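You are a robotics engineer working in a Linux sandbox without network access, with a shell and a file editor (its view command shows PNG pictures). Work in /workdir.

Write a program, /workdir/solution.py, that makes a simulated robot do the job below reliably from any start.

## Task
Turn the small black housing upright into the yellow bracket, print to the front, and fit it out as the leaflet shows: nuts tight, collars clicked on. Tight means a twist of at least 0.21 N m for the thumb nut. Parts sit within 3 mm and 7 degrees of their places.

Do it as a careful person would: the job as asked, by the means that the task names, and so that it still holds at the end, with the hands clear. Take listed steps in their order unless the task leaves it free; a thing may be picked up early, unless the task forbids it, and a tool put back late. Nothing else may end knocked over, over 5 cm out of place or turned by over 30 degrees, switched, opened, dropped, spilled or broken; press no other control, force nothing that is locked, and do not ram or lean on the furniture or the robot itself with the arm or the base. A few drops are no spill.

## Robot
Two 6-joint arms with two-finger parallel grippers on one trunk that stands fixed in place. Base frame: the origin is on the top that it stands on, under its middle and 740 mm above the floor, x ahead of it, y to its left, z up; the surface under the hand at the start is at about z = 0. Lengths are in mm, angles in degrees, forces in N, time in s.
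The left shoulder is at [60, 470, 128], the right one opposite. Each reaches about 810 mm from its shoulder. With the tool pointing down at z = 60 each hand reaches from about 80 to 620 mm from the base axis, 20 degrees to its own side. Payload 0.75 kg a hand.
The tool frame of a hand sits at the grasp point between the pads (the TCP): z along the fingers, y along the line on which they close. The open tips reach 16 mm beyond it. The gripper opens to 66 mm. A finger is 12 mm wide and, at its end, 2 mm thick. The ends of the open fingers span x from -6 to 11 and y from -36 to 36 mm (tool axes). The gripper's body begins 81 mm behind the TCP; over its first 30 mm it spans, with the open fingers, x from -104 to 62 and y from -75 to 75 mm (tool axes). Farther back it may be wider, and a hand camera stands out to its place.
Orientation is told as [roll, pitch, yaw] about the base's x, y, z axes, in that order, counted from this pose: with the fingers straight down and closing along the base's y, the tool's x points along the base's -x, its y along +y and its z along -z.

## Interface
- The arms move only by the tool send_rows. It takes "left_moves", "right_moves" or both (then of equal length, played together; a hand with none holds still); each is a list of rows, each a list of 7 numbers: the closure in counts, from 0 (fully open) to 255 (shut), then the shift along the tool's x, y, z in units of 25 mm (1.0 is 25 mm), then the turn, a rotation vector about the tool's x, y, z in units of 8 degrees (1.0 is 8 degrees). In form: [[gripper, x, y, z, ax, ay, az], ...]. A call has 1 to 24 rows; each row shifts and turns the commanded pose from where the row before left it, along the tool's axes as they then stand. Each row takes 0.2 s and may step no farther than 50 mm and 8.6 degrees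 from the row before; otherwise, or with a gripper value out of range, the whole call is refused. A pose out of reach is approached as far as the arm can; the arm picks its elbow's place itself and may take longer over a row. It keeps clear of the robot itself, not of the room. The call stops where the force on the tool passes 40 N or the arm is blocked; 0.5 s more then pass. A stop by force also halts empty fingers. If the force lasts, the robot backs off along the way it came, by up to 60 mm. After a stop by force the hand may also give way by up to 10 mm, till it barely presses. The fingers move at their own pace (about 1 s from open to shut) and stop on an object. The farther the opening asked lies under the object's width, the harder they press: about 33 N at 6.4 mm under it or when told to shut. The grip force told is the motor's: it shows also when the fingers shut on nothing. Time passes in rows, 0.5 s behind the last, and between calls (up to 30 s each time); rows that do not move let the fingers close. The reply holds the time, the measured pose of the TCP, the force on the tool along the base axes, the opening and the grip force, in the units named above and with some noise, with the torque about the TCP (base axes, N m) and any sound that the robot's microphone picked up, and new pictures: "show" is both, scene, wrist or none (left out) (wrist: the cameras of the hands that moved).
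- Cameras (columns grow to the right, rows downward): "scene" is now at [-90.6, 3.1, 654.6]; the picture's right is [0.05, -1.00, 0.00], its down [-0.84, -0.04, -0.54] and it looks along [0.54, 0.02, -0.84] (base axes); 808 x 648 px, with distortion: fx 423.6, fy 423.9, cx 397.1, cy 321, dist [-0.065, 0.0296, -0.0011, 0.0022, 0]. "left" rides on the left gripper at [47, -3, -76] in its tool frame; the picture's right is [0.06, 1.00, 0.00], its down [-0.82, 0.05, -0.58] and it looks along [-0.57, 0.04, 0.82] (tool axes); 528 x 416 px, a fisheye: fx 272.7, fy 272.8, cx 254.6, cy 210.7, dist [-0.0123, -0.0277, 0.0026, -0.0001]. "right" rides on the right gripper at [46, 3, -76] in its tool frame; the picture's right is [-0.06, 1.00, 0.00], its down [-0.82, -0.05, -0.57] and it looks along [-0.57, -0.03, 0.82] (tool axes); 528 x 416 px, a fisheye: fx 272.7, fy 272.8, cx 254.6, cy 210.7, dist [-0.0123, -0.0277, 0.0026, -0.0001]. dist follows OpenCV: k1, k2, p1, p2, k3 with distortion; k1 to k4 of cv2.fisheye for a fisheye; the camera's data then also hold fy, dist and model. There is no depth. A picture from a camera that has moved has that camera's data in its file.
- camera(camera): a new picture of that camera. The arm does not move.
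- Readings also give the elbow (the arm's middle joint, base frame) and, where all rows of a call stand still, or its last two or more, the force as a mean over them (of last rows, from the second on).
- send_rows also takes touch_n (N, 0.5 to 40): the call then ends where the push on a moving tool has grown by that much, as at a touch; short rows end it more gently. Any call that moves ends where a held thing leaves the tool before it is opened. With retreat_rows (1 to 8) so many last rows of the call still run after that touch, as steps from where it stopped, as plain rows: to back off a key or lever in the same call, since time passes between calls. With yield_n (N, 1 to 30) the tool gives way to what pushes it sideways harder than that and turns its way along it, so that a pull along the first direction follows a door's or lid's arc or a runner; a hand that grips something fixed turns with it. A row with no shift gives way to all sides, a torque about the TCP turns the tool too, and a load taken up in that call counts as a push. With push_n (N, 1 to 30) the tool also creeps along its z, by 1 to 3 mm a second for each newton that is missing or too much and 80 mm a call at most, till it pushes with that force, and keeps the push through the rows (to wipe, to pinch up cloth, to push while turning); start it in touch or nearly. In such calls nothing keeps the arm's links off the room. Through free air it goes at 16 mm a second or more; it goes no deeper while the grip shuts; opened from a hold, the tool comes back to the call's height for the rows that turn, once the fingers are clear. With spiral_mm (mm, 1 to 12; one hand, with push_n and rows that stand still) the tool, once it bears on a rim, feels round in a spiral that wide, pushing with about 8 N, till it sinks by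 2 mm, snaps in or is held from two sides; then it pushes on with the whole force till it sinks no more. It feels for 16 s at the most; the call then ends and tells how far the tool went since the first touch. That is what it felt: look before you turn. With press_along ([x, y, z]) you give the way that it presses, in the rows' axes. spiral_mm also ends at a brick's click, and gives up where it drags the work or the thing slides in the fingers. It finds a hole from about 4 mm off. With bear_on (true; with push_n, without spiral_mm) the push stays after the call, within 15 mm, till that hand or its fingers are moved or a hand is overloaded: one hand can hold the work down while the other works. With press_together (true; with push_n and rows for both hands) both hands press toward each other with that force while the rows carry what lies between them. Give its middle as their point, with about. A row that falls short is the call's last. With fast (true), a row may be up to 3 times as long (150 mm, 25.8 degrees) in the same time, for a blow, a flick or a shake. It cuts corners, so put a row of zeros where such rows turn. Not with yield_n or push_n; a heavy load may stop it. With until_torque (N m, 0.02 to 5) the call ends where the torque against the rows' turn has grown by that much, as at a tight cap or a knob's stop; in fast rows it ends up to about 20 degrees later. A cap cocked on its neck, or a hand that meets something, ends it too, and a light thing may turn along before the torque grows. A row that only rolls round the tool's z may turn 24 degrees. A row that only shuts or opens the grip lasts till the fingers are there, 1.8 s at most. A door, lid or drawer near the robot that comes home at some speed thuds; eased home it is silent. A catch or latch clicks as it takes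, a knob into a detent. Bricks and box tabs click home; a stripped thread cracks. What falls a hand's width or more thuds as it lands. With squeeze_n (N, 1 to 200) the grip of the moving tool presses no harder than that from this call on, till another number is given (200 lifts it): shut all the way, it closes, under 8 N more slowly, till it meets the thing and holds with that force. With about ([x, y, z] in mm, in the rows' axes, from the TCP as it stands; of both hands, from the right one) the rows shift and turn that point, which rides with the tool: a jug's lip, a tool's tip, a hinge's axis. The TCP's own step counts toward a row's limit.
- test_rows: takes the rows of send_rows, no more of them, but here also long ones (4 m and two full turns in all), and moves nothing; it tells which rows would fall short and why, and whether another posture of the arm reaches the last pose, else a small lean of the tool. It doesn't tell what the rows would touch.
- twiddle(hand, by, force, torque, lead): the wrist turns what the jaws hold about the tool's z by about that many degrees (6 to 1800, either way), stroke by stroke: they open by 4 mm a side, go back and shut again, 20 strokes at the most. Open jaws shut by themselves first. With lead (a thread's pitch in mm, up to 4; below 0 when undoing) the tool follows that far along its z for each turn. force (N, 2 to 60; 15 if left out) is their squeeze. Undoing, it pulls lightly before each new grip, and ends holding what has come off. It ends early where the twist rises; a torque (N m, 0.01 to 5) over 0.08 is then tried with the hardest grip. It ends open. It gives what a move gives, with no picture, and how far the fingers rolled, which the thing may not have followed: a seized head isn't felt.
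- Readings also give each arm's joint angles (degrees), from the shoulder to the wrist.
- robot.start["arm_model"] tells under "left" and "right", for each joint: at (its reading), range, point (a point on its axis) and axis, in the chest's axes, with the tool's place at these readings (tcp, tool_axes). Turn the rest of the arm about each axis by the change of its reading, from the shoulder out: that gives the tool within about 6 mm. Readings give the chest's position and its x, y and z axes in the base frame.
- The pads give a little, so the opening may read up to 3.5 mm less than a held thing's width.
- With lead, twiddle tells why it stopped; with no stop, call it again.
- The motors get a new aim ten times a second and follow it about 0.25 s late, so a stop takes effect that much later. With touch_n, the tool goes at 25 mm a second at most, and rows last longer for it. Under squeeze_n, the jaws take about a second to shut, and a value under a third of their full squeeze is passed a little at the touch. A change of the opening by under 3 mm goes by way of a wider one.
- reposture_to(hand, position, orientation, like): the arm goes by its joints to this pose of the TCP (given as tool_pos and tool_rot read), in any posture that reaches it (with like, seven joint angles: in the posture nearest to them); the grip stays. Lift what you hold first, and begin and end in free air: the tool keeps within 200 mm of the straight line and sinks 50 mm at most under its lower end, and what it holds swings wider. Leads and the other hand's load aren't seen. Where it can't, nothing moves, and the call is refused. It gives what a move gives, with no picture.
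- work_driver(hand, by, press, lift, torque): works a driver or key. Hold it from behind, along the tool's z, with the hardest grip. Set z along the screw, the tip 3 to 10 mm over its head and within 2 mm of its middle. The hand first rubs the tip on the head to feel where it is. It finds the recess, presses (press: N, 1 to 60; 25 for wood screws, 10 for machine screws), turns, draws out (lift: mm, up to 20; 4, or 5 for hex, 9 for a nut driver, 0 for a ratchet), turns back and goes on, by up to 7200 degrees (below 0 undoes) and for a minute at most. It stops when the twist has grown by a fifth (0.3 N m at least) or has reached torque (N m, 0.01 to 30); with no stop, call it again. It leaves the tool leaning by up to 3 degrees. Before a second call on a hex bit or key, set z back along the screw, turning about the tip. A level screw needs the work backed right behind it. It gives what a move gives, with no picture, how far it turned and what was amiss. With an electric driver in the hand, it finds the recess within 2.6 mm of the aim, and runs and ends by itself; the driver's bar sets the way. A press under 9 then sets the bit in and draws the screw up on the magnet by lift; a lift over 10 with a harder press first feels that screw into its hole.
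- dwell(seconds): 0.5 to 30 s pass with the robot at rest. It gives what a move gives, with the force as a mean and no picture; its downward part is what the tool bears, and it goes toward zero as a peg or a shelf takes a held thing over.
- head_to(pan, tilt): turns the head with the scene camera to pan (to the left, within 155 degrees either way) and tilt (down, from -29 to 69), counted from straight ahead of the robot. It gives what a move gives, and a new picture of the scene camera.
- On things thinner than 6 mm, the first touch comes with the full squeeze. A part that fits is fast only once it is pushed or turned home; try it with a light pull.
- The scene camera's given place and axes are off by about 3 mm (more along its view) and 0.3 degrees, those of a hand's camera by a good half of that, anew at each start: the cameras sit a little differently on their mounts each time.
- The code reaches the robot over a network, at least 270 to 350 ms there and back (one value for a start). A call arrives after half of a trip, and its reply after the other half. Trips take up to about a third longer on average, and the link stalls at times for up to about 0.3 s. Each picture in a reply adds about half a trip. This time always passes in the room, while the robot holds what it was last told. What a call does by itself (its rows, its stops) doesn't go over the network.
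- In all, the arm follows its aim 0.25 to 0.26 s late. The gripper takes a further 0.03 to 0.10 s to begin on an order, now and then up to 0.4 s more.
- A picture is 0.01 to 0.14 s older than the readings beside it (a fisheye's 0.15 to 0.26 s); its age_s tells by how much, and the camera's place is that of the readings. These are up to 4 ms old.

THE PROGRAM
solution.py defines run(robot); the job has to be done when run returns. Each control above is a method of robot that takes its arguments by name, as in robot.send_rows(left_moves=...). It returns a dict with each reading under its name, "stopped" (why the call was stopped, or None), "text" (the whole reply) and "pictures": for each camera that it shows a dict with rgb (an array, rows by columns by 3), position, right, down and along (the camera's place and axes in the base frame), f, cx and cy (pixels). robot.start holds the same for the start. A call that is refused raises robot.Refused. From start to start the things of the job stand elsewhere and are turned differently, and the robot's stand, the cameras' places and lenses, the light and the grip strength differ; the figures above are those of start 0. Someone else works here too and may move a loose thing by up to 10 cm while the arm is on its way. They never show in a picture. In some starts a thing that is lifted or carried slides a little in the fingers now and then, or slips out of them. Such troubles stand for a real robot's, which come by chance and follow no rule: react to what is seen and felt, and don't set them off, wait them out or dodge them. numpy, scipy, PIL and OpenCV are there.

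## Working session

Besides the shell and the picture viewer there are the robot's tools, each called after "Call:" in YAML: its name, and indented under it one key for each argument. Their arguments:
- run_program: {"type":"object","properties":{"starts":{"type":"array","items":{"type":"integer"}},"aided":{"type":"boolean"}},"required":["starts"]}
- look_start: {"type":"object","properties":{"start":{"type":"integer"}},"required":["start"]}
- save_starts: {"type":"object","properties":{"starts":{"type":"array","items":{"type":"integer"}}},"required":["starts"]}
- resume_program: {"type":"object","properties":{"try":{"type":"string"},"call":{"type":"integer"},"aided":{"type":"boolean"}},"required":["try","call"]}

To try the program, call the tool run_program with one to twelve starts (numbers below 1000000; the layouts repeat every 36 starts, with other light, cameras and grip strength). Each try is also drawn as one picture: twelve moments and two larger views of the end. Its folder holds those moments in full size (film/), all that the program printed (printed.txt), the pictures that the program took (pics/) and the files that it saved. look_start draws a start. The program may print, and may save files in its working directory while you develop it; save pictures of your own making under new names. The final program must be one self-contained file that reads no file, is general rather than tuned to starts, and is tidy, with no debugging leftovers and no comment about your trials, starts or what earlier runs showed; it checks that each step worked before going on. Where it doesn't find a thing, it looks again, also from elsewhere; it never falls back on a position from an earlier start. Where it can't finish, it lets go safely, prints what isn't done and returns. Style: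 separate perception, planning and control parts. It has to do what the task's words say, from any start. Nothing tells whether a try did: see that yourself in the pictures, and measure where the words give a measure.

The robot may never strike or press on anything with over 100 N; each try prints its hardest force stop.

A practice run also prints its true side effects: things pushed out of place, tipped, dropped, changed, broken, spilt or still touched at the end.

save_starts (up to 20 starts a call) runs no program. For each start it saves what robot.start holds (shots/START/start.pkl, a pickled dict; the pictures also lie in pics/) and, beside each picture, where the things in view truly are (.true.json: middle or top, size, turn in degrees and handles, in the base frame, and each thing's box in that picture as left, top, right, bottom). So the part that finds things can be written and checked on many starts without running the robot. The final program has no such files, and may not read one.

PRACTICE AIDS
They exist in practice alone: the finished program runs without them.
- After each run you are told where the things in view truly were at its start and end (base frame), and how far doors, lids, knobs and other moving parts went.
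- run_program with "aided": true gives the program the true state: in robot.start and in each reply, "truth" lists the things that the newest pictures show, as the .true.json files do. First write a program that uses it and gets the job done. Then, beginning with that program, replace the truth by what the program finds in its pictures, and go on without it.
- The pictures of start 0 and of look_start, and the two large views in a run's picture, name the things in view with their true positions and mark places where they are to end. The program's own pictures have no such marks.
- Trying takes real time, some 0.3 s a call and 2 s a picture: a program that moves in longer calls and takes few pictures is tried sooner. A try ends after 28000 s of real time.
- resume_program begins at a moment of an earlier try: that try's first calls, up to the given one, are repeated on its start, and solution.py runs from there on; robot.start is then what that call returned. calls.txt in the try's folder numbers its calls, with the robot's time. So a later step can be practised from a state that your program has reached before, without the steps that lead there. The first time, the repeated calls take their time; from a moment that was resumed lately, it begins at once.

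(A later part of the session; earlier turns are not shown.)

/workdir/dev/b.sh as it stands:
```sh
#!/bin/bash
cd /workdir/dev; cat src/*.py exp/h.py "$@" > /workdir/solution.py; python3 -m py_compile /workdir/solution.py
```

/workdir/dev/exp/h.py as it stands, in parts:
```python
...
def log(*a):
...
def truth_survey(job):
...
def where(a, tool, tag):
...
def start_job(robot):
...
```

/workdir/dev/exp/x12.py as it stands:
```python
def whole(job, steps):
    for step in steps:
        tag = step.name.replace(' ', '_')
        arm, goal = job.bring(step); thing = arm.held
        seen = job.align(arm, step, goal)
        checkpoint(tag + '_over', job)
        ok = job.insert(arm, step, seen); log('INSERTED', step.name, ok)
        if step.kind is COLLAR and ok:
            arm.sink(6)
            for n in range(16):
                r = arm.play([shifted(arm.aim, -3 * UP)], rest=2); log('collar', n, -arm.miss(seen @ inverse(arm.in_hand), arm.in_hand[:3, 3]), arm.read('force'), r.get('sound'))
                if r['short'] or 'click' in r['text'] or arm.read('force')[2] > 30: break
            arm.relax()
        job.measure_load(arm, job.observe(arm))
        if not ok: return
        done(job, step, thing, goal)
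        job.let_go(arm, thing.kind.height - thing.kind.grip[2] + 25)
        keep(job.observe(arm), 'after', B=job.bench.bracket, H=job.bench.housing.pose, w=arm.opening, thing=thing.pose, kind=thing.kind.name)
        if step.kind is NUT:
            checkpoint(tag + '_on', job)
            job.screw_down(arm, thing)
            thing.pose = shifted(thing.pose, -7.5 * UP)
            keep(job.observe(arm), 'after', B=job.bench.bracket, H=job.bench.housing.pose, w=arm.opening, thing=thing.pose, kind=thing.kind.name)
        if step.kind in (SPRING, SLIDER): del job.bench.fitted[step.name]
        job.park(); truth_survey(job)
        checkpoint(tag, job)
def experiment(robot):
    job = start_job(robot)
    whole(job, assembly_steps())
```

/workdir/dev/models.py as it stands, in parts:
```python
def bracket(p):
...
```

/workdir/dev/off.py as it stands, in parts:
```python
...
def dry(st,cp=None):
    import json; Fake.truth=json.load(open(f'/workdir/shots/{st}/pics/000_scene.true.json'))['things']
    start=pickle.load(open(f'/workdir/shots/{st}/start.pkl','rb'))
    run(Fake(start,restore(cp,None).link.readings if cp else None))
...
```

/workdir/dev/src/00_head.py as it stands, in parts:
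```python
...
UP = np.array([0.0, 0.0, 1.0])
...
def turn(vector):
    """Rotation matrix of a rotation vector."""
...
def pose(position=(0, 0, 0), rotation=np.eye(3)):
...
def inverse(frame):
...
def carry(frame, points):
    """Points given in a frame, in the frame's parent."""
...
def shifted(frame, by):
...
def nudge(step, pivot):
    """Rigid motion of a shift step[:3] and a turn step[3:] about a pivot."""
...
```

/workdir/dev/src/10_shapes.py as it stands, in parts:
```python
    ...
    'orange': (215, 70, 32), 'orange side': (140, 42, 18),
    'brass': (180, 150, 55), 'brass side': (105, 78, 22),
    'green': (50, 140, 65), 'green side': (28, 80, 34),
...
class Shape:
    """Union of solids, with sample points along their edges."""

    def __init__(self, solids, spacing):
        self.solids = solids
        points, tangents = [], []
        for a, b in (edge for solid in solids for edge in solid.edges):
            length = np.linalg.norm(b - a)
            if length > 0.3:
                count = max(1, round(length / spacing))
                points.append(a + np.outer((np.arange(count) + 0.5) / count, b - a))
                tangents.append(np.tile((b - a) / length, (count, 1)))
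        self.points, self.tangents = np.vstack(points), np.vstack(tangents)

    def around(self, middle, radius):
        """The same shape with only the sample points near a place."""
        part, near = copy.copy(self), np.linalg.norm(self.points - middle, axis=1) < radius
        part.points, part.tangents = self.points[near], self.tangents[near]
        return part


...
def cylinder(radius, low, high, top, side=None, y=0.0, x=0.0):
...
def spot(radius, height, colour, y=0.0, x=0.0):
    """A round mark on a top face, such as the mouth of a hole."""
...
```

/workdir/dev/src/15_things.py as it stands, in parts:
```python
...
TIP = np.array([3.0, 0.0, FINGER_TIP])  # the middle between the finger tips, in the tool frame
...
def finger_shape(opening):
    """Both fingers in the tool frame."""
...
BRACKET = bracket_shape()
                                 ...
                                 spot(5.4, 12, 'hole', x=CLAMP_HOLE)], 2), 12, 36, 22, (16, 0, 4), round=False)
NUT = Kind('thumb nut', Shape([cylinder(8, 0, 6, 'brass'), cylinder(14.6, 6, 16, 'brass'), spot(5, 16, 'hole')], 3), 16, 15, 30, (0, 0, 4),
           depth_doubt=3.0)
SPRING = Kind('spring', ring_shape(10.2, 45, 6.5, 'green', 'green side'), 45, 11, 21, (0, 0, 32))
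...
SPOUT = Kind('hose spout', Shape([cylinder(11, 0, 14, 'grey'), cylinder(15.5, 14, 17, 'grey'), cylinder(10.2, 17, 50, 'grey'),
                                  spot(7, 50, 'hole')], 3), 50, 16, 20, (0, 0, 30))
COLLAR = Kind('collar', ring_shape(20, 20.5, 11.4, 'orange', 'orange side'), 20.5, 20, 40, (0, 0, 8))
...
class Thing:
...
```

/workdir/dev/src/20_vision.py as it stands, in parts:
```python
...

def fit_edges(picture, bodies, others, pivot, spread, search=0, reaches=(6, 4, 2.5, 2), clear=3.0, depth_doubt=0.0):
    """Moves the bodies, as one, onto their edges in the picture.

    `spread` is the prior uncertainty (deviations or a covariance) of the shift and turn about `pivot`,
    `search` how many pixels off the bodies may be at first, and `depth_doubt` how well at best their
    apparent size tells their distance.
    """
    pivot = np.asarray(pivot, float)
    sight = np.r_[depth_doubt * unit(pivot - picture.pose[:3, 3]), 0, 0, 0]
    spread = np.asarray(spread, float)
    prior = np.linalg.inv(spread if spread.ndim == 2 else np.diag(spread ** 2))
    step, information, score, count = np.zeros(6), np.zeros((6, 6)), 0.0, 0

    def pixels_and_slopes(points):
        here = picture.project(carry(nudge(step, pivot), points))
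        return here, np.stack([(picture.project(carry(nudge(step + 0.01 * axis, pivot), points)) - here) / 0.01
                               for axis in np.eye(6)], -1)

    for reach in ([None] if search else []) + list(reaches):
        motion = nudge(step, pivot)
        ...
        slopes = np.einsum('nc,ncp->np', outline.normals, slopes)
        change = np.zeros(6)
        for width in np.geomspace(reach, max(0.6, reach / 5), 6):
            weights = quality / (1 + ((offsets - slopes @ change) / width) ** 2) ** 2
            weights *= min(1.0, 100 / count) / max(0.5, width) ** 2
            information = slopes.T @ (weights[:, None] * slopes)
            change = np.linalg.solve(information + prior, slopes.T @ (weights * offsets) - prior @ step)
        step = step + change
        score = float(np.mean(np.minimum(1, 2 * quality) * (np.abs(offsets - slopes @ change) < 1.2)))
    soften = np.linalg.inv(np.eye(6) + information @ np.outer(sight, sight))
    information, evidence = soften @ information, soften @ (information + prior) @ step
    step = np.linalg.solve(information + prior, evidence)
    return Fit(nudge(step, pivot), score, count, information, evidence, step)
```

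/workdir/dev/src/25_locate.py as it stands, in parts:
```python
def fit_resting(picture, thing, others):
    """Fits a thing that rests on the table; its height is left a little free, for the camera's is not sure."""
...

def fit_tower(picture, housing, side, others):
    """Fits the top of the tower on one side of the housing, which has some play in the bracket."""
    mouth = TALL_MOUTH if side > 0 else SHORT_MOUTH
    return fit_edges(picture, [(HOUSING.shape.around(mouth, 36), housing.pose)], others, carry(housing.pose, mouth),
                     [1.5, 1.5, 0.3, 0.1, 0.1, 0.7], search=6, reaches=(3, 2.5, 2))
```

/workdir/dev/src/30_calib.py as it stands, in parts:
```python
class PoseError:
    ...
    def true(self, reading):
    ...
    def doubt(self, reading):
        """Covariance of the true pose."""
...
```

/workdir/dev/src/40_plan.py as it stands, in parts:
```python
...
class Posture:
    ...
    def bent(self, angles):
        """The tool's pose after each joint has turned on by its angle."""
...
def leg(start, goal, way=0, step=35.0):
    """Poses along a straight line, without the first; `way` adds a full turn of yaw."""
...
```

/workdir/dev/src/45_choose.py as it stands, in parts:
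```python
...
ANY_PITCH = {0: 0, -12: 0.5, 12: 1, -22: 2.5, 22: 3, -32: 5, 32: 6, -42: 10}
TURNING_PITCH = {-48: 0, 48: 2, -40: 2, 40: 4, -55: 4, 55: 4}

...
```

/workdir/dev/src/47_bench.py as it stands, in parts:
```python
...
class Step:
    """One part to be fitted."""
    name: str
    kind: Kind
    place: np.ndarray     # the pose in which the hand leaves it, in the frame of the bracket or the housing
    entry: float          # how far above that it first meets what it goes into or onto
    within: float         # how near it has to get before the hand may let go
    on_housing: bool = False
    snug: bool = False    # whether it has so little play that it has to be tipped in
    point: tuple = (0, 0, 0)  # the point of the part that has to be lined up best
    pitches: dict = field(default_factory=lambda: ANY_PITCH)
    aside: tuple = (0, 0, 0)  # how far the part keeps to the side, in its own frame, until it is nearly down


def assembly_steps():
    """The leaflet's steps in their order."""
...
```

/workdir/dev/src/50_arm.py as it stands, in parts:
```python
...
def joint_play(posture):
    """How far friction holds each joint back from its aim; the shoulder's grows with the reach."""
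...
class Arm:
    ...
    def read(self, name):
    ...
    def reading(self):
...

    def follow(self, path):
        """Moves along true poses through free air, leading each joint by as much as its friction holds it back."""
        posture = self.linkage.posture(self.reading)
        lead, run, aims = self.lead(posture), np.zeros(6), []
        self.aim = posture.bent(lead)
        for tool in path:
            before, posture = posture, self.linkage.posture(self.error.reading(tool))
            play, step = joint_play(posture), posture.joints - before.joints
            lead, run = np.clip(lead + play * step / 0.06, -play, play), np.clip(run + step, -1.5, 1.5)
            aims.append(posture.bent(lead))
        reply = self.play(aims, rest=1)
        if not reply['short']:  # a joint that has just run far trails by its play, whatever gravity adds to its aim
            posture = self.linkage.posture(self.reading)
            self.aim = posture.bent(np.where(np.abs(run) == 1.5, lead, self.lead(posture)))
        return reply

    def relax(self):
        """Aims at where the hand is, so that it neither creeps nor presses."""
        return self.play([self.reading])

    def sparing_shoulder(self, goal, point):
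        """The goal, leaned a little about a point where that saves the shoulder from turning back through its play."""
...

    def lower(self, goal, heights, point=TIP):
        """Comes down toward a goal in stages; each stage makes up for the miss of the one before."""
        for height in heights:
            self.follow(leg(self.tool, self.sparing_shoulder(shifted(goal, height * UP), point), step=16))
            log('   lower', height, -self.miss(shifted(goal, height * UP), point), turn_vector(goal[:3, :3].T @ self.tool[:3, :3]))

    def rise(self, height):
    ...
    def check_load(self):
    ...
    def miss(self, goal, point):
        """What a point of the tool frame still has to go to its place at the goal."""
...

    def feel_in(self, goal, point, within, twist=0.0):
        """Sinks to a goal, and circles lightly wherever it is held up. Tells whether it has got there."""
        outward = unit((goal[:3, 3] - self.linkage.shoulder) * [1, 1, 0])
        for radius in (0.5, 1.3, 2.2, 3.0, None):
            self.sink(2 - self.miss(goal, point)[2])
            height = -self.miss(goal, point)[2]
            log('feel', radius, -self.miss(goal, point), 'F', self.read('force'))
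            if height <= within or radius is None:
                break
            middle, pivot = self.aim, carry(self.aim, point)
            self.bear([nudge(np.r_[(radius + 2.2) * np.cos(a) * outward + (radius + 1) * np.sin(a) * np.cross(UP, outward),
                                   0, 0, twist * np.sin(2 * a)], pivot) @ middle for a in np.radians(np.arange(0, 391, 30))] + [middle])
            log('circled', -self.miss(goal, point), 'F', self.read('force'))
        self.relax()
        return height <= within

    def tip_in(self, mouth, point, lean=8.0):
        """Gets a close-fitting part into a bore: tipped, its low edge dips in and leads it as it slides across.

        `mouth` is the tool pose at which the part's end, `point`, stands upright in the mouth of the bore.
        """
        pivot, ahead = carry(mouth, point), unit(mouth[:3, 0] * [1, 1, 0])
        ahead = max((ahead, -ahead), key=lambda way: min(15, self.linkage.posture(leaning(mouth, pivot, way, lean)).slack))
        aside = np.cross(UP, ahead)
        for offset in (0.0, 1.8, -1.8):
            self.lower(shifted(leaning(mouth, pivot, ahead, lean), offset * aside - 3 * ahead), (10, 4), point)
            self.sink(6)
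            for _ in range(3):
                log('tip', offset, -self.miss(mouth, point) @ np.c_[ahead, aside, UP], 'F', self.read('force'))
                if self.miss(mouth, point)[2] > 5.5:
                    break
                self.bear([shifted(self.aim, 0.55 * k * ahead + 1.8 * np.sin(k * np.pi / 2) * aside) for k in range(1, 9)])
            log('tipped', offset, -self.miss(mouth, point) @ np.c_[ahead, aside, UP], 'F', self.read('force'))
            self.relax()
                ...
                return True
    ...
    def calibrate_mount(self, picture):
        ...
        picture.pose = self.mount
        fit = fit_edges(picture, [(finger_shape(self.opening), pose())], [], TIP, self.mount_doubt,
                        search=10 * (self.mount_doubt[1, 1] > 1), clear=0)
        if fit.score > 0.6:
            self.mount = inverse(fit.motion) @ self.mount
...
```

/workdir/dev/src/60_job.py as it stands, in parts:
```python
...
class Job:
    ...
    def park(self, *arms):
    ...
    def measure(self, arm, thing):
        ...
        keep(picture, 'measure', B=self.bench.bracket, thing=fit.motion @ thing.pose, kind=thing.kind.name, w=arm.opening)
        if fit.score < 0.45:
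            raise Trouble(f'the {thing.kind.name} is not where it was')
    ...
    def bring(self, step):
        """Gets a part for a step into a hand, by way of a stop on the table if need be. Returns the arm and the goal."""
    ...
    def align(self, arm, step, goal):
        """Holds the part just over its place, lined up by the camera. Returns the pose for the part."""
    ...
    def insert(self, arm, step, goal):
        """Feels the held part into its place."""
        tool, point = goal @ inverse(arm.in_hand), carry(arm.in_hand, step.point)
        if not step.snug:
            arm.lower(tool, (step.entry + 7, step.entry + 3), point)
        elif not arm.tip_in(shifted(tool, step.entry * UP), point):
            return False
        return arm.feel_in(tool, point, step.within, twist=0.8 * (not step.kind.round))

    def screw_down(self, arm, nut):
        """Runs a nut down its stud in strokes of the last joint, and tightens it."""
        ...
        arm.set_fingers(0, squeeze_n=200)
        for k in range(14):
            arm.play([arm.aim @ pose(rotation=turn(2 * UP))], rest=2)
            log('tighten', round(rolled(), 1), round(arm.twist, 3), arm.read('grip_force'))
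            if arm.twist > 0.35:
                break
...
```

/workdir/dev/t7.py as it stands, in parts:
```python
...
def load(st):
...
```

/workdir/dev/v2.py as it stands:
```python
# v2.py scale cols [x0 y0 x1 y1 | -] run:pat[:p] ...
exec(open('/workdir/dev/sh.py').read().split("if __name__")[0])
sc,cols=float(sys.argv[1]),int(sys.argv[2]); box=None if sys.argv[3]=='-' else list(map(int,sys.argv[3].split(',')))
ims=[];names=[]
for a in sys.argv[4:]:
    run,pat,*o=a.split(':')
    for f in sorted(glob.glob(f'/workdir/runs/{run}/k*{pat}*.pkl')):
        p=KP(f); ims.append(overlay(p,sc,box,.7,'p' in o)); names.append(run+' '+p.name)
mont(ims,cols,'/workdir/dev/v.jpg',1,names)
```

```bash
cd /workdir/dev; grep -h "measure" ../runs/020_*/log.txt | grep "^\[" | awk '{k=$3; s=($4 ~ /^[0-9]/)?$4:$5; a[k]=a[k]" "s} END{for(k in a)print k,a[k]}'; sed -n '/PLAN spring/,/PLAN short/p' ../runs/020_start5/log.txt | grep "load\|tower\|feel\|circled" | cut -c1-100; ls ../runs/020_start5 | grep "k03[4-9]\|k04[012]" | tr '\n' ' '; python3 v2.py 2.5 4 170,70,350,260 020_start5:0142_m 020_start5:0155_load 020_start8:0161_m 020_start8:017*_load 020_start5:03[5-9]*_measure 020_start5:03[7-9]*_load 020_start5:0[34][0189]*_after  020_start5:040*_load
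```

```text
{}  in
hose  0.72
thumb  0.52 0.44 0.58 0.61 0.68 0.53 0.67
spring  0.88
slider  0.81
{'until_torque':  0.15} 0.15} 0.15} 0.15}
toe  0.91 0.85 0.94 0.91 0.94 0.96 0.9 0.96
housing  0.83 0.67 0.03 0.75 0.75 0.77 0.6 0.78 0.71 0.74 0.75
[362] load 0.7 [-1.  -0.  -0.4] [-0.1 -0.3  0. ]
[362] tower 0.81 52 [-1.4  0.3  0.1  0.  -0.  -0. ]
[366] load 0.6 [-1.  -0.1 -0.4] [ 0.3 -0.6 -0.1]
[366] tower 0.67 39 [-1.4  0.6 -0.  -0.   0.  -0.1]
[369] feel 0.5 [ 0.4  0.3 32.9] F [3.0, -3.5, 5.9]
[370] circled [ 0.6 -0.  32.8] F [0.7, -1.8, 9.8]
[371] feel 1.3 [ 0.1  1.5 32.6] F [0.6, -1.7, 11.5]
[372] circled [ 1.1 -0.9 32.5] F [0.5, -4.3, 11.4]
[373] feel 2.2 [-0.4  0.9 32.5] F [0.9, -0.6, 11.8]
[374] circled [ 1.2 -1.4 32.3] F [1.7, -5.5, 10.9]
[375] feel 3.0 [-0.1  0.9 32.3] F [0.1, -1.1, 11.7]
[376] circled [ 0.8 -1.2 24.3] F [3.0, -5.8, 3.4]
[379] feel None [ 0.9 -0.9  2.5] F [0.7, -4.9, 1.9]
[382] load 0.6 [-1.  -0.  -0.9] [0.  0.1 0. ]
[401] load 0.57 [-0.7 -0.1 -0.2] [-0.  -0.6 -0. ]
[401] tower 0.45 41 [-1.1  1.1 -0.  -0.  -0.  -0.1]
[405] load 0.6 [-0.7 -0.1 -0.2] [-0.  -0.4  0. ]
[405] tower 0.5 36 [-1.2  1.  -0.  -0.  -0.  -0.1]
[413] feel 0.5 [ 0.6 -1.   0.7] F [0.5, -1.3, 4.3]
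[416] load 0.74 [-0.6 -0.1 -0.1] [ 0.   0.1 -0. ]
k0348_after.pkl k0350_scene.pkl k0353_measure.pkl k0362_load.pkl k0366_load.pkl k0382_load.pkl k0387_after.pkl k0389_scene.pkl k0392_measure.pkl k0401_load.pkl k0405_load.pkl k0416_load.pkl k0421_after.pkl k0423_scene.pkl k0426_measure.pkl 
```

View /workdir/dev/v.jpg

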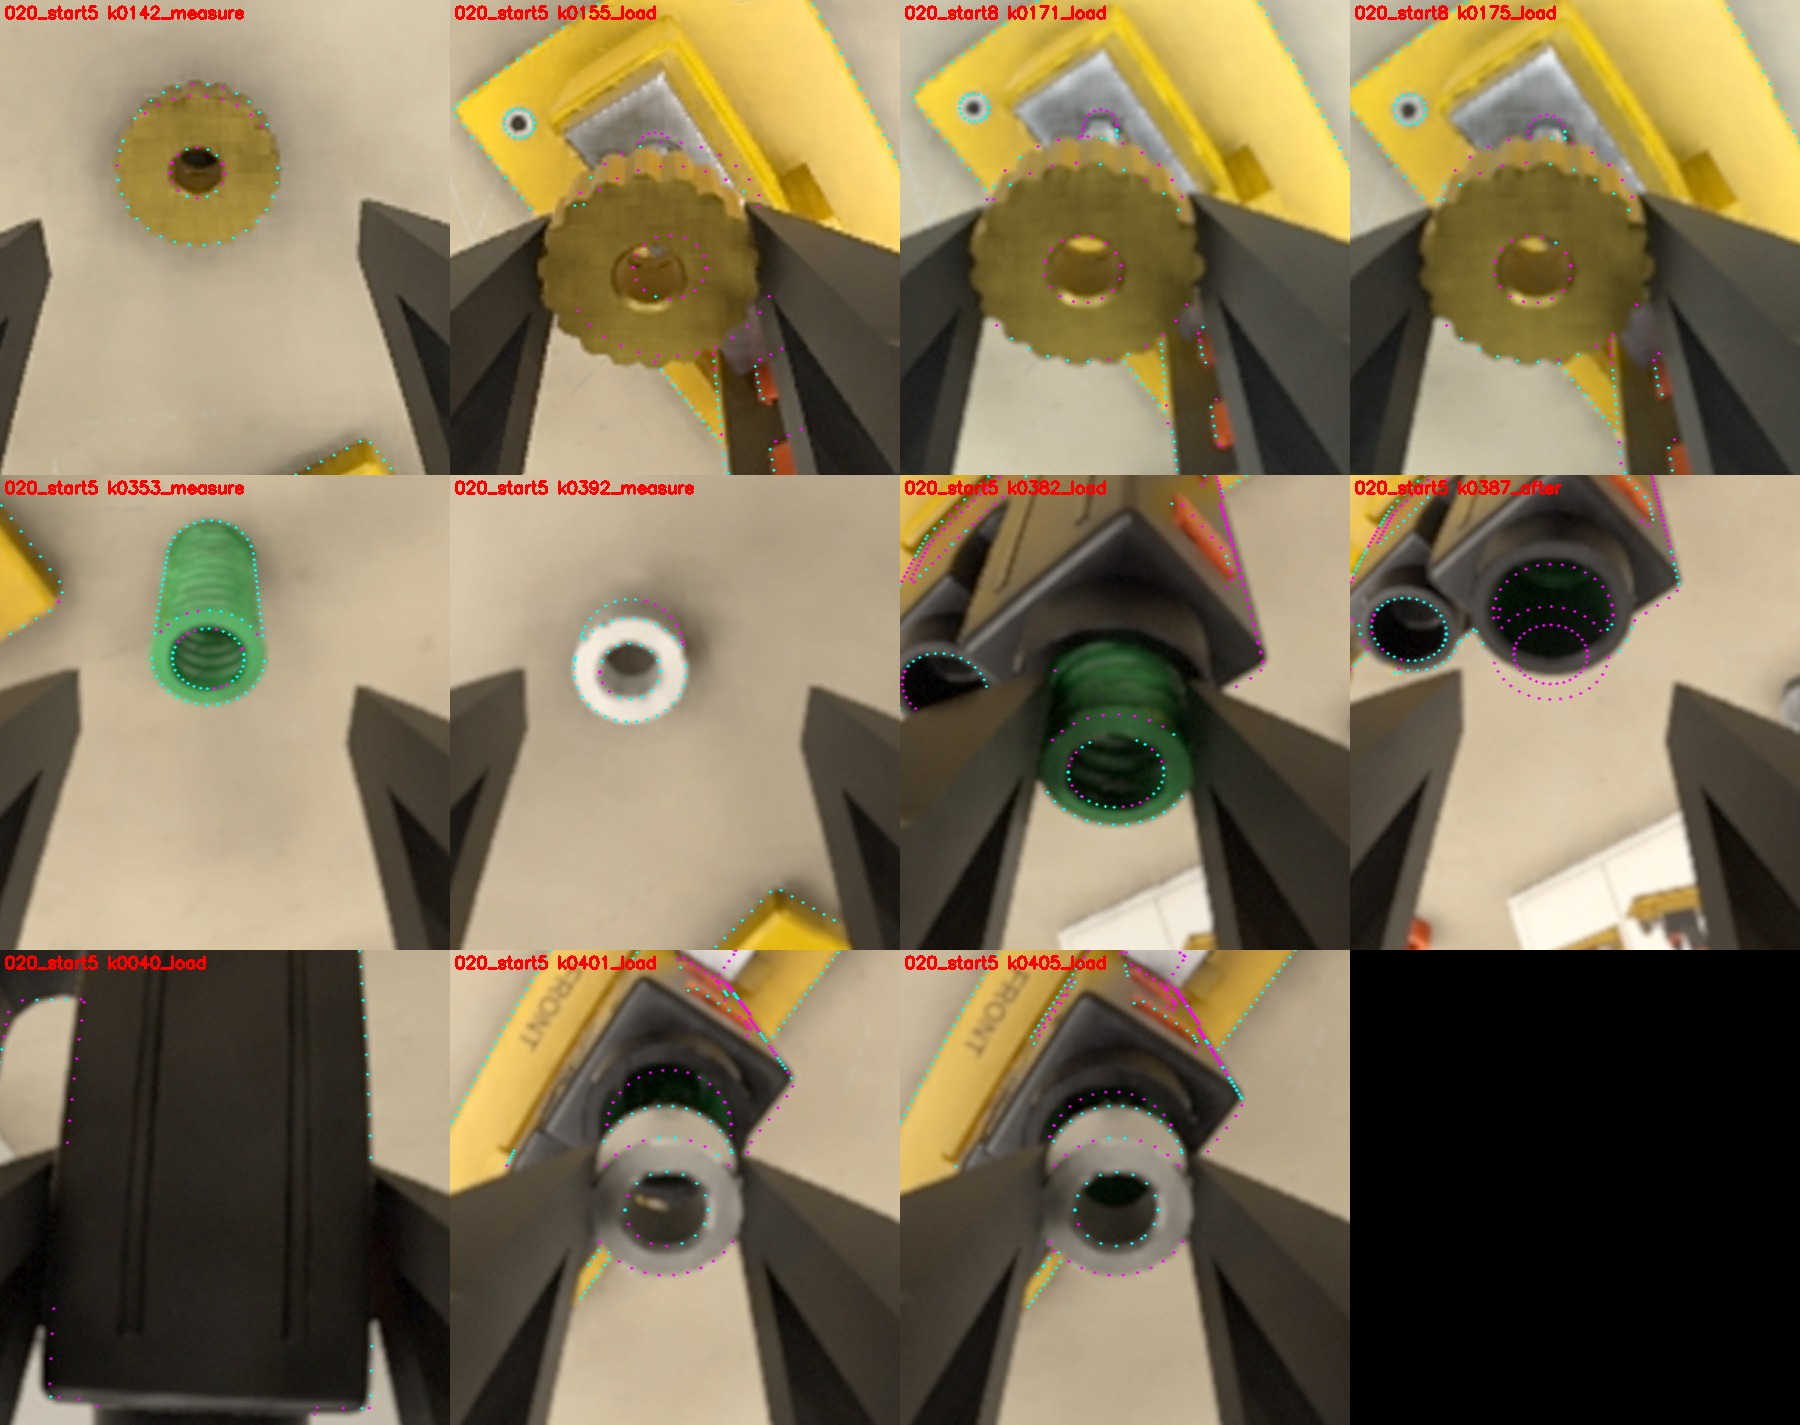

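```bash
cd /workdir/dev; python3 - <<'E'
p='src/50_arm.py'; s=open(p).read()
a=s.index('    def follow('); b=s.index('    def relax')
s=s[:a]+'''    def follow(self, path, touching=False):
        """Moves along true poses, leading each joint by as much as its friction holds it back."""
        posture = self.linkage.posture(self.reading)
        lead, run, aims = self.lead(posture), np.zeros(6), []
        for tool in path:
            before, posture = posture, self.linkage.posture(self.error.reading(tool))
            play, step = joint_play(posture), posture.joints - before.joints
            lead, run = np.clip(lead + play * step / 0.06, -play, play), np.clip(run + step, -1.5, 1.5)
            aims.append(posture.bent(lead))
        reply = self.play(aims, rest=1)
        if not (touching or reply['short']):
            # In free air a joint trails by its play at most; the rest is gravity's, and is left out of the aim.
            posture = self.linkage.posture(self.reading)
            self.aim = posture.bent(np.where(np.abs(run) == 1.5, lead, self.lead(posture)))
        return reply

'''+s[b:]
s=s.replace('''    def lower(self, goal, heights, point=TIP):
        """Comes down toward a goal in stages; each stage makes up for the miss of the one before."""
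        for height in heights:
            self.follow(leg(self.tool, self.sparing_shoulder(shifted(goal, height * UP), point), step=16))
''','''    def lower(self, goal, heights, point=TIP, touching=False):
        """Comes down toward a goal in stages; each stage makes up for the miss of the one before."""
        for height in heights:
            self.follow(leg(self.tool, self.sparing_shoulder(shifted(goal, height * UP), point), step=16), touching)
''')
a=s.index('    def feel_in('); b=s.index('    def tip_in')
s=s[:a]+'''    def feel_in(self, goal, point, within, twist=0.0):
        """Lowers a part to a goal step by step; where it is held up, it hops and tries a little aside.

        The arm is soft, so a step that is held up presses only lightly. Tells whether the part has got there.
        """
        aim = goal
        for hop in range(14):
            height, drop = -self.miss(goal, point)[2], 4.0
            while True:
                wanted = max(height - drop, -2.0)
                self.lower(aim, [wanted], point, touching=True)
                self.check_load()
                before, height = height, -self.miss(goal, point)[2]
                log('feel', hop, -self.miss(goal, point), 'F', self.read('force'))
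                if height < 0.5 or before - height < 0.35 * (before - wanted):
                    break
                drop = min(drop + 1.5, 8.0)
            if height <= within:
                break
            angle = 2.4 * hop
            aside = 0.6 * np.sqrt(hop) * np.array([np.cos(angle), np.sin(angle), 0])
            aim = nudge(np.r_[aside, 0, 0, twist * np.sin(1.7 * hop)], carry(goal, point)) @ goal
            self.follow(leg(self.tool, shifted(aim, (height + 4) * UP)))
        self.relax()
        return height <= within

'''+s[b:]
a=s.index("        fit = fit_edges(picture, [(finger_shape(self.opening), pose())]"); b=s.index("        if fit.score > 0.6:")
s=s[:a]+'''        fit = fit_fingers(picture, self.opening, self.mount_doubt)
'''+s[b:]
open(p,'w').write(s)

p='src/25_locate.py'; s=open(p).read()
s=s.replace('''def fit_tower(''','''def fit_fingers(picture, opening, doubt):
    """Fits the open fingers in a picture whose pose is given in the tool frame."""
    fingers, best = [(finger_shape(opening), pose())], None
    starts = itertools.product((0, -3, 3), repeat=3) if doubt[1, 1] > 1 else [(0, 0, 0)]
    for start in sorted(starts, key=np.linalg.norm):
        fit = fit_edges(picture, fingers, [], TIP, doubt, clear=0, start=np.r_[start, 0, 0, 0])
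        best = fit if best is None or fit.score > best.score else best
        if best.score > 0.75:
            break
    return best


def fit_tower(''')
open(p,'w').write(s)

p='src/20_vision.py'; s=open(p).read()
s=s.replace("clear=3.0, depth_doubt=0.0):\n    \"\"\"Moves","clear=3.0, depth_doubt=0.0, start=np.zeros(6)):\n    \"\"\"Moves")
s=s.replace("step, information, score, count = np.zeros(6), np.zeros((6, 6)), 0.0, 0","step, information, score, count = start, np.zeros((6, 6)), 0.0, 0\n    rough = max(shape.rough for shape, _ in bodies)")
s=s.replace("""        score = float(np.mean(np.minimum(1, 2 * quality) * (np.abs(offsets - slopes @ change) < 1.2)))""",
"""        near = np.abs(offsets - slopes @ change) < 1.2 + rough * np.linalg.norm(slopes[:, :3], axis=1)
        score = float(np.mean(np.minimum(1, 2 * quality) * near))""")
open(p,'w').write(s)
p='src/10_shapes.py'; s=open(p).read()
s=s.replace('''    """Union of solids, with sample points along their edges."""

    def __init__(self, solids, spacing):
        self.solids = solids''','''    """Union of solids, with sample points along their edges; the true edges may lie `rough` off these."""

    def __init__(self, solids, spacing, rough=0.0):
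        self.solids, self.rough = solids, rough''')
s=s.replace("'brass': (180, 150, 55), 'brass side': (105, 78, 22),","'brass': (165, 138, 55), 'brass side': (120, 88, 25), 'thread': (55, 38, 12),")
open(p,'w').write(s)
p='src/15_things.py'; s=open(p).read()
s=s.replace("""Shape([cylinder(8, 0, 6, 'brass'), cylinder(14.6, 6, 16, 'brass'), spot(5, 16, 'hole')], 3), 16, 15, 30, (0, 0, 4),
           depth_doubt=3.0)""","""Shape([cylinder(8, 0, 6, 'brass'), cylinder(14.6, 6, 16, 'brass'), spot(4.6, 16, 'thread')], 3, rough=0.4),
           16, 15, 30, (0, 0, 4), depth_doubt=3.0)""")
s=s.replace("spot(7, 50, 'hole')], 3)","spot(7, 50, 'hole')], 3, rough=0.2)")
open(p,'w').write(s)
p='src/45_choose.py'; s=open(p).read()
s=s.replace("TURNING_PITCH =","FITTING_PITCH = {0: 0, 12: 0.5, -12: 1.5, 22: 3, 32: 6, -22: 9, -32: 24}  # the flatter the camera looks, the worse it aims\nTURNING_PITCH =")
open(p,'w').write(s)
p='src/47_bench.py'; s=open(p).read()
s=s.replace("lambda: ANY_PITCH","lambda: FITTING_PITCH")
open(p,'w').write(s)
p='src/60_job.py'; s=open(p).read()
s=s.replace("""        if not step.snug:
            arm.lower(tool, (step.entry + 7, step.entry + 3), point)
        elif not arm.tip_in(shifted(tool, step.entry * UP), point):
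            return False
""","""        if not step.snug:
            arm.lower(tool, (step.entry + 7, step.entry + 3), point)
        elif arm.tip_in(shifted(tool, step.entry * UP), point):
            tool = shifted(tool, -arm.miss(tool, point) * [1, 1, 0])
        else:
            return False
""").replace("twist=0.8 *","twist=1.2 *").replace("if fit.score < 0.45:","if fit.score < 0.35:")
open(p,'w').write(s)
E
cat > t25.py <<'E'
exec(open('/workdir/dev/sh.py').read().split("if __name__")[0])
D=np.diag([2.5,2.5,2.5,.1,.1,.1])**2
for p in KS('020_start5','*_cal')[:4]:
    p.pose=inverse(p.tool)@p.pose; f=fit_fingers(p,66,D); print(p.name,round(f.score,2),f.count,f.step)
R=[];t=time.time()
for i in range(36):
  for h in('left','right'):
    p=SP(i,h); p.pose=inverse(p.tool)@p.pose; f=fit_fingers(p,p.width,D); R.append(np.r_[f.score,f.step[:3]])
R=np.array(R); print(np.sort(R[:,0])[:8], R[:,1:].std(0),np.abs(R[:,1:]).max(0),time.time()-t)
for run in ('020_start2','020_start5','020_start8'):
  for p in KS(run,'*_measure'):
    if p.kind=='thumb nut':
        f=fit_resting(p,Thing(NUT,p.thing),[(BRACKET,p.B),(finger_shape(p.w),p.tool)]); print(round(f.score,2),f.step[:3],end='; ')
E
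python3 t25.py
```

```text
k0006_cal 0.74 119 [-3.15 -2.93  5.83  0.06  0.05 -0.1 ]
k0009_cal 0.72 119 [-3.2  -2.9   5.98  0.05  0.04 -0.11]
k0012_cal 0.76 119 [-3.17 -2.94  5.83  0.07  0.06 -0.11]
k0015_cal 0.78 119 [-3.15 -2.92  5.81  0.07  0.07 -0.11]
[0.77 0.78 0.78 0.79 0.8  0.8  0.8  0.8 ] [1.61 1.48 1.71] [5.26 4.39 5.91] 5.585943222045898
0.85 [-0.3  -0.22  0.2 ]; 1.0 [0.01 0.03 0.18]; 0.85 [-0.28 -0.43  0.14]; 0.85 [-0.29 -0.46  0.15]; 0.97 [-0.02  0.18  0.25]; 0.85 [-0.38 -0.42  0.15]; 0.96 [-0.08  0.59  0.66]; 
```

```bash
cd /workdir/dev; python3 - <<'E'
import json
keys={}
for st in (13,16,19):
    t=json.load(open(f'/workdir/shots/{st}/pics/000_scene.true.json'))['things']
    keys[st]=[x['centre'][:2] for x in t if 'housing' in x['name']][0]
p='exp/x12.py'; s=open(p).read()
s=s.replace("""        arm, goal = job.bring(step); thing = arm.held
""","""        try: arm, goal = job.bring(step)
        except Trouble as e:
            log('TROUBLE', e)
            if 'not where' not in str(e): raise
            job.park(); truth_survey(job)
            job.bench.loose = [t for t in map(truth_thing, job.link.robot.truth) if t and t.pose[2, 3] < 25 and np.linalg.norm(t.pose[:2, 3] - job.bench.bracket[:2, 3]) > 20]
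            arm, goal = job.bring(step)
        thing = arm.held
""")
s=s.replace("""        ok = job.insert(arm, step, seen); log('INSERTED', step.name, ok)
""","""        ok = job.insert(arm, step, seen); log('INSERTED', step.name, ok)
        if not ok:
            arm.rise(step.entry + 15); seen = job.align(arm, step, goal)
            ok = job.insert(arm, step, seen); log('INSERTED again', step.name, ok)
""")
s=s[:s.index('def experiment')]+f'''def experiment(robot):
    job = start_job(robot)
    h = [t['centre'][:2] for t in robot.truth if 'housing' in t['name']][0]
    S = assembly_steps()
    whole(job, S[:5] if h in {list(keys.values())} else S[:1] + S[5:])
'''
open(p,'w').write(s); print(keys)
p='src/60_job.py'; s=open(p).read()
s=s.replace("for k in range(14):","for k in range(40):").replace("turn(2 * UP))], rest=2)","turn(3 * UP))], rest=2)").replace("if arm.twist > 0.35:","if arm.twist > 0.9:")
open(p,'w').write(s)
E
./b.sh exp/x12.py; timeout 300 python3 -c "exec(open('/workdir/dev/off.py').read()); dry(3)"; grep -c . /tmp/off/log.txt; grep "INSERTED\|Error" /tmp/off/log.txt
```

```text
{13: [219.0, 319.0], 16: [133.0, 251.0], 19: [188.0, 259.0]}
316
[75] INSERTED housing True
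[109] INSERTED spring True
[143] INSERTED slider True
[177] INSERTED short spout True
[212] INSERTED tall spout True
[249] INSERTED short collar True
[304] INSERTED tall collar True
```

Call:
run_program:
  starts: [3,5,10,13,16,19]
  aided: true

```text
start 3: the program ran to its end; ended at 688 s after 448 calls; force stops 0; side effects: none; picture: runs/021_start3/film.png
truly, at the start (base frame, mm): small black housing middle [247.0, 251.0, 19.0], turned -81.0 degrees; green spring middle [389.0, 38.0, 23.0], turned -15.0 degrees; white slider middle [182.0, -74.0, 7.0], turned 171.0 degrees; toe clamp middle [5.0, -102.0, 6.0], turned -51.0 degrees; grey hose spout middle [400.0, -310.0, 25.0], turned 180.0 degrees; toe clamp middle [387.0, -13.0, 6.0], turned 16.0 degrees; grey hose spout middle [88.0, -81.0, 25.0], turned 84.0 degrees; thumb nut middle [264.0, -223.0, 8.0], turned -111.0 degrees; orange collar middle [327.0, -221.0, 10.0], turned -70.0 degrees; thumb nut middle [219.0, -311.0, 8.0], turned -104.0 degrees; orange collar middle [286.0, -384.0, 10.0], turned -116.0 degrees; leaflet middle [574.0, -57.0, 133.0], turned -98.0 degrees
truly, at the end (base frame, mm): small black housing middle [255.0, 1.0, 99.0], turned -90.0 degrees; green spring middle [254.0, 31.0, 135.0], turned -16.0 degrees; white slider middle [254.0, 30.0, 164.0], turned -95.0 degrees; toe clamp middle [5.0, -102.0, 6.0], turned -51.0 degrees; grey hose spout middle [255.0, 30.0, 197.0], turned 5.0 degrees; toe clamp middle [387.0, -13.0, 6.0], turned 16.0 degrees; grey hose spout middle [254.0, -29.0, 142.0], turned 62.0 degrees; thumb nut middle [264.0, -223.0, 8.0], turned -111.0 degrees; orange collar middle [254.0, -29.0, 128.0], turned -59.0 degrees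; thumb nut middle [219.0, -311.0, 8.0], turned -104.0 degrees; orange collar middle [255.0, 31.0, 184.0], turned 78.0 degrees

start 5: the program ran to its end; ended at 305 s after 190 calls; force stops 0; side effects: none; picture: runs/021_start5/film.png
truly, at the start (base frame, mm): small black housing middle [336.0, 330.0, 19.0], turned -91.0 degrees; green spring middle [366.0, 218.0, 23.0], turned 133.0 degrees; white slider middle [189.0, 217.0, 7.0], turned 46.0 degrees; toe clamp middle [475.0, -18.0, 6.0], turned 157.0 degrees; grey hose spout middle [198.0, -62.0, 25.0], turned -71.0 degrees; toe clamp middle [465.0, -145.0, 6.0], turned -165.0 degrees; grey hose spout middle [511.0, 73.0, 25.0], turned -91.0 degrees; thumb nut middle [189.0, -309.0, 8.0], turned -108.0 degrees; orange collar middle [298.0, -281.0, 10.0], turned -92.0 degrees; thumb nut middle [244.0, -169.0, 8.0], turned -94.0 degrees; orange collar middle [529.0, -297.0, 10.0], turned -106.0 degrees; leaflet middle [644.0, 15.0, 133.0], turned -90.0 degrees
truly, at the end (base frame, mm): small black housing middle [305.0, 51.0, 99.0], turned -90.0 degrees; white slider middle [305.0, 81.0, 164.0], turned 54.0 degrees; toe clamp middle [475.0, -18.0, 6.0], turned 157.0 degrees; grey hose spout middle [305.0, 21.0, 142.0], turned -75.0 degrees; toe clamp middle [465.0, -145.0, 6.0], turned -165.0 degrees; grey hose spout middle [511.0, 73.0, 25.0], turned -91.0 degrees; thumb nut middle [189.0, -309.0, 8.0], turned -108.0 degrees; orange collar middle [298.0, -281.0, 10.0], turned -92.0 degrees; thumb nut middle [244.0, -169.0, 8.0], turned -94.0 degrees; orange collar middle [529.0, -297.0, 10.0], turned -106.0 degrees; leaflet middle [644.0, 15.0, 133.0], turned -90.0 degrees
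uble(f'the fingers did not get round the {kind.name}')
<run_path>.Trouble: the fingers did not get round the hose spout

start 10: the program ran to its end; ended at 530 s after 337 calls; force stops 0; side effects: none; picture: runs/021_start10/film.png
truly, at the start (base frame, mm): small black housing middle [377.0, 302.0, 19.0], turned -89.0 degrees; green spring middle [376.0, 160.0, 23.0], turned 144.0 degrees; white slider middle [111.0, 217.0, 7.0], turned 125.0 degrees; toe clamp middle [566.0, -299.0, 6.0], turned 157.0 degrees; grey hose spout middle [209.0, -297.0, 25.0], turned 0.0 degrees; toe clamp middle [54.0, -117.0, 6.0], turned -61.0 degrees; grey hose spout middle [319.0, -207.0, 25.0], turned 119.0 degrees; thumb nut middle [234.0, -148.0, 8.0], turned -121.0 degrees; orange collar middle [495.0, -153.0, 10.0], turned -67.0 degrees; thumb nut middle [384.0, -154.0, 8.0], turned -121.0 degrees; orange collar middle [448.0, -230.0, 10.0], turned 161.0 degrees; leaflet middle [651.0, 142.0, 133.0], turned -91.0 degrees
truly, at the end (base frame, mm): small black housing middle [305.0, 50.0, 99.0], turned -90.0 degrees; green spring middle [305.0, 81.0, 135.0], turned 84.0 degrees; white slider middle [306.0, 80.0, 164.0], turned 153.0 degrees; toe clamp middle [566.0, -299.0, 6.0], turned 157.0 degrees; grey hose spout middle [305.0, 80.0, 197.0], turned -127.0 degrees; toe clamp middle [54.0, -117.0, 6.0], turned -61.0 degrees; grey hose spout middle [305.0, 21.0, 142.0], turned 143.0 degrees; thumb nut middle [234.0, -148.0, 8.0], turned -121.0 degrees; orange collar middle [305.0, 80.0, 184.0], turned -104.0 degrees; thumb nut middle [384.0, -154.0, 8.0], turned -121.0 degrees; orange collar middle [305.0, 20.0, 129.0], turned -164.0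 degrees

start 13: the program ran to its end; ended at 794 s after 424 calls; force stops 1, the hardest at 45 N; side effects: none; picture: runs/021_start13/film.png
truly, at the start (base frame, mm): small black housing middle [219.0, 319.0, 19.0], turned -107.0 degrees; green spring middle [431.0, 191.0, 23.0], turned 48.0 degrees; white slider middle [154.0, 98.0, 7.0], turned 0.0 degrees; toe clamp middle [315.0, -375.0, 6.0], turned -100.0 degrees; grey hose spout middle [115.0, -289.0, 25.0], turned -6.0 degrees; toe clamp middle [154.0, -139.0, 6.0], turned 151.0 degrees; grey hose spout middle [114.0, -47.0, 25.0], turned 8.0 degrees; thumb nut middle [198.0, -221.0, 8.0], turned -53.0 degrees; orange collar middle [425.0, -101.0, 10.0], turned 50.0 degrees; thumb nut middle [275.0, -168.0, 8.0], turned -62.0 degrees; orange collar middle [454.0, -258.0, 10.0], turned 150.0 degrees; leaflet middle [617.0, 44.0, 133.0], turned -102.0 degrees
truly, at the end (base frame, mm): small black housing middle [305.0, 49.0, 99.0], turned -90.0 degrees; green spring middle [431.0, 191.0, 23.0], turned 48.0 degrees; white slider middle [154.0, 98.0, 7.0], turned 0.0 degrees; toe clamp middle [305.0, -38.0, 66.0], turned -90.0 degrees; grey hose spout middle [115.0, -289.0, 25.0], turned -6.0 degrees; toe clamp middle [306.0, 137.0, 66.0], turned 90.0 degrees; grey hose spout middle [114.0, -47.0, 25.0], turned 8.0 degrees; thumb nut middle [305.0, 155.0, 80.0], turned -11.0 degrees; orange collar middle [425.0, -101.0, 10.0], turned 50.0 degrees; thumb nut middle [305.0, -55.0, 80.0], turned -80.0 degrees; orange collar middle [454.0, -258.0, 10.0], turned 150.0 degrees

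start 16: the program ran to its end; ended at 204 s after 123 calls; force stops 0; side effects: none; picture: runs/021_start16/film.png
truly, at the start (base frame, mm): small black housing middle [133.0, 251.0, 19.0], turned -101.0 degrees; green spring middle [162.0, 50.0, 23.0], turned -166.0 degrees; white slider middle [408.0, 268.0, 7.0], turned 146.0 degrees; toe clamp middle [318.0, -200.0, 6.0], turned -71.0 degrees; grey hose spout middle [295.0, -447.0, 25.0], turned 9.0 degrees; toe clamp middle [136.0, -356.0, 6.0], turned -88.0 degrees; grey hose spout middle [378.0, -63.0, 25.0], turned 119.0 degrees; thumb nut middle [82.0, -193.0, 8.0], turned -84.0 degrees; orange collar middle [466.0, -204.0, 10.0], turned -125.0 degrees; thumb nut middle [170.0, -276.0, 8.0], turned -54.0 degrees; orange collar middle [226.0, -399.0, 10.0], turned -121.0 degrees; leaflet middle [570.0, 87.0, 133.0], turned -83.0 degrees
truly, at the end (base frame, mm): small black housing middle [255.0, 0.0, 99.0], turned -90.0 degrees; green spring middle [162.0, 50.0, 23.0], turned -166.0 degrees; white slider middle [408.0, 268.0, 7.0], turned 146.0 degrees; toe clamp middle [255.0, -86.0, 66.0], turned -90.0 degrees; grey hose spout middle [295.0, -447.0, 25.0], turned 9.0 degrees; toe clamp middle [136.0, -356.0, 6.0], turned -88.0 degrees; grey hose spout middle [378.0, -63.0, 25.0], turned 119.0 degrees; thumb nut middle [82.0, -193.0, 8.0], turned -84.0 degrees; orange collar middle [466.0, -204.0, 10.0], turned -125.0 degrees; thumb nut middle [170.0, -276.0, 8.0], turned -54.0 degrees; orange collar middle [226.0, -399.0, 10.0], turned -121.0 degrees
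line 1294, in go
    raise Trouble('the arm was stopped on its way')
<run_path>.Trouble: the arm was stopped on its way

start 19: the program ran to its end; ended at 622 s after 336 calls; force stops 0; side effects: guide nut1 is still touched; picture: runs/021_start19/film.png
truly, at the start (base frame, mm): small black housing middle [188.0, 259.0, 19.0], turned -99.0 degrees; green spring middle [261.0, -9.0, 23.0], turned 144.0 degrees; white slider middle [40.0, 297.0, 7.0], turned -120.0 degrees; toe clamp middle [353.0, -248.0, 6.0], turned 56.0 degrees; grey hose spout middle [223.0, -477.0, 25.0], turned 58.0 degrees; toe clamp middle [342.0, -365.0, 6.0], turned 110.0 degrees; grey hose spout middle [147.0, -243.0, 25.0], turned 2.0 degrees; thumb nut middle [10.0, -301.0, 8.0], turned -112.0 degrees; orange collar middle [119.0, -311.0, 10.0], turned -68.0 degrees; thumb nut middle [190.0, -292.0, 8.0], turned -90.0 degrees; orange collar middle [276.0, -307.0, 10.0], turned -70.0 degrees; leaflet middle [454.0, 70.0, 133.0], turned -103.0 degrees
truly, at the end (base frame, mm): small black housing middle [155.0, 0.0, 99.0], turned -90.0 degrees; green spring middle [261.0, -9.0, 23.0], turned 144.0 degrees; white slider middle [40.0, 297.0, 7.0], turned -120.0 degrees; toe clamp middle [155.0, 87.0, 66.0], turned 91.0 degrees; grey hose spout middle [223.0, -477.0, 25.0], turned 58.0 degrees; toe clamp middle [155.0, -87.0, 66.0], turned -90.0 degrees; grey hose spout middle [147.0, -243.0, 25.0], turned 2.0 degrees; thumb nut middle [155.0, -105.0, 80.0], turned 171.0 degrees; orange collar middle [119.0, -311.0, 10.0], turned -68.0 degrees; thumb nut middle [190.0, -291.0, 37.0], turned -90.0 degrees; orange collar middle [276.0, -307.0, 10.0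], turned -70.0 degrees; leaflet middle [496.0, 169.0, 133.0], turned -103.0 degrees
solution.py", line 1289, in go
    raise Trouble('there is no clear route')
<run_path>.Trouble: there is no clear route
```

```bash
cd /workdir/runs; for d in 021_*; do echo $d; grep "INSERTED\|Trouble\|TROUBLE\|Error\|heard" $d/log.txt | cut -c1-110 | tr '\n' ' '; echo; done
```

```text
021_start10
[75] INSERTED housing True [112] INSERTED spring True [145] INSERTED slider True [178] INSERTED short spout True [217] INSERTED tall spout True [255] INSERTED short collar True [256]     send_rows {'push_n': 2.5, 'press_along': [0.18531623213838683, -0.004103500338682568, 0.982670369651 [309] INSERTED tall collar True [310]     send_rows {'push_n': 2.5, 'press_along': [-0.5353764418478713, 0.012834974649889782, 0.8445160323759 
021_start13
[73] INSERTED housing True [106] INSERTED right toe clamp True [142] INSERTED left toe clamp True [173] INSERTED right thumb nut True [306] INSERTED left thumb nut True 
021_start16
[31] TROUBLE the housing is not where it was [80] INSERTED housing True [113] INSERTED right toe clamp True [123] TROUBLE the arm was stopped on its way     raise Trouble('the arm was stopped on its way') <run_path>.Trouble: the arm was stopped on its way 
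021_start19
[75] INSERTED housing True [109] INSERTED right toe clamp True [141] TROUBLE the toe clamp is not where it was [187] INSERTED left toe clamp True [217] INSERTED right thumb nut True [336] TROUBLE there is no clear route     raise Trouble('there is no clear route') <run_path>.Trouble: there is no clear route 
021_start3
[75] INSERTED housing True [110] INSERTED spring True [144] INSERTED slider True [156] TROUBLE the hose spout is not where it was [184] INSERTED short spout True [240] INSERTED tall spout True [280]     send_rows {}  heard: snap [280] INSERTED short collar True [295]     send_rows {}  heard: pop [373] INSERTED tall collar False [420] INSERTED again tall collar True [426]     send_rows {}  heard: snap 
021_start5
[72] INSERTED housing True [106] INSERTED spring True [140] INSERTED slider True [175] INSERTED short spout True [190] TROUBLE the fingers did not get round the hose spout     raise Trouble(f'the fingers did not get round the {kind.name}') <run_path>.Trouble: the fingers did not get round the hose spout 
```

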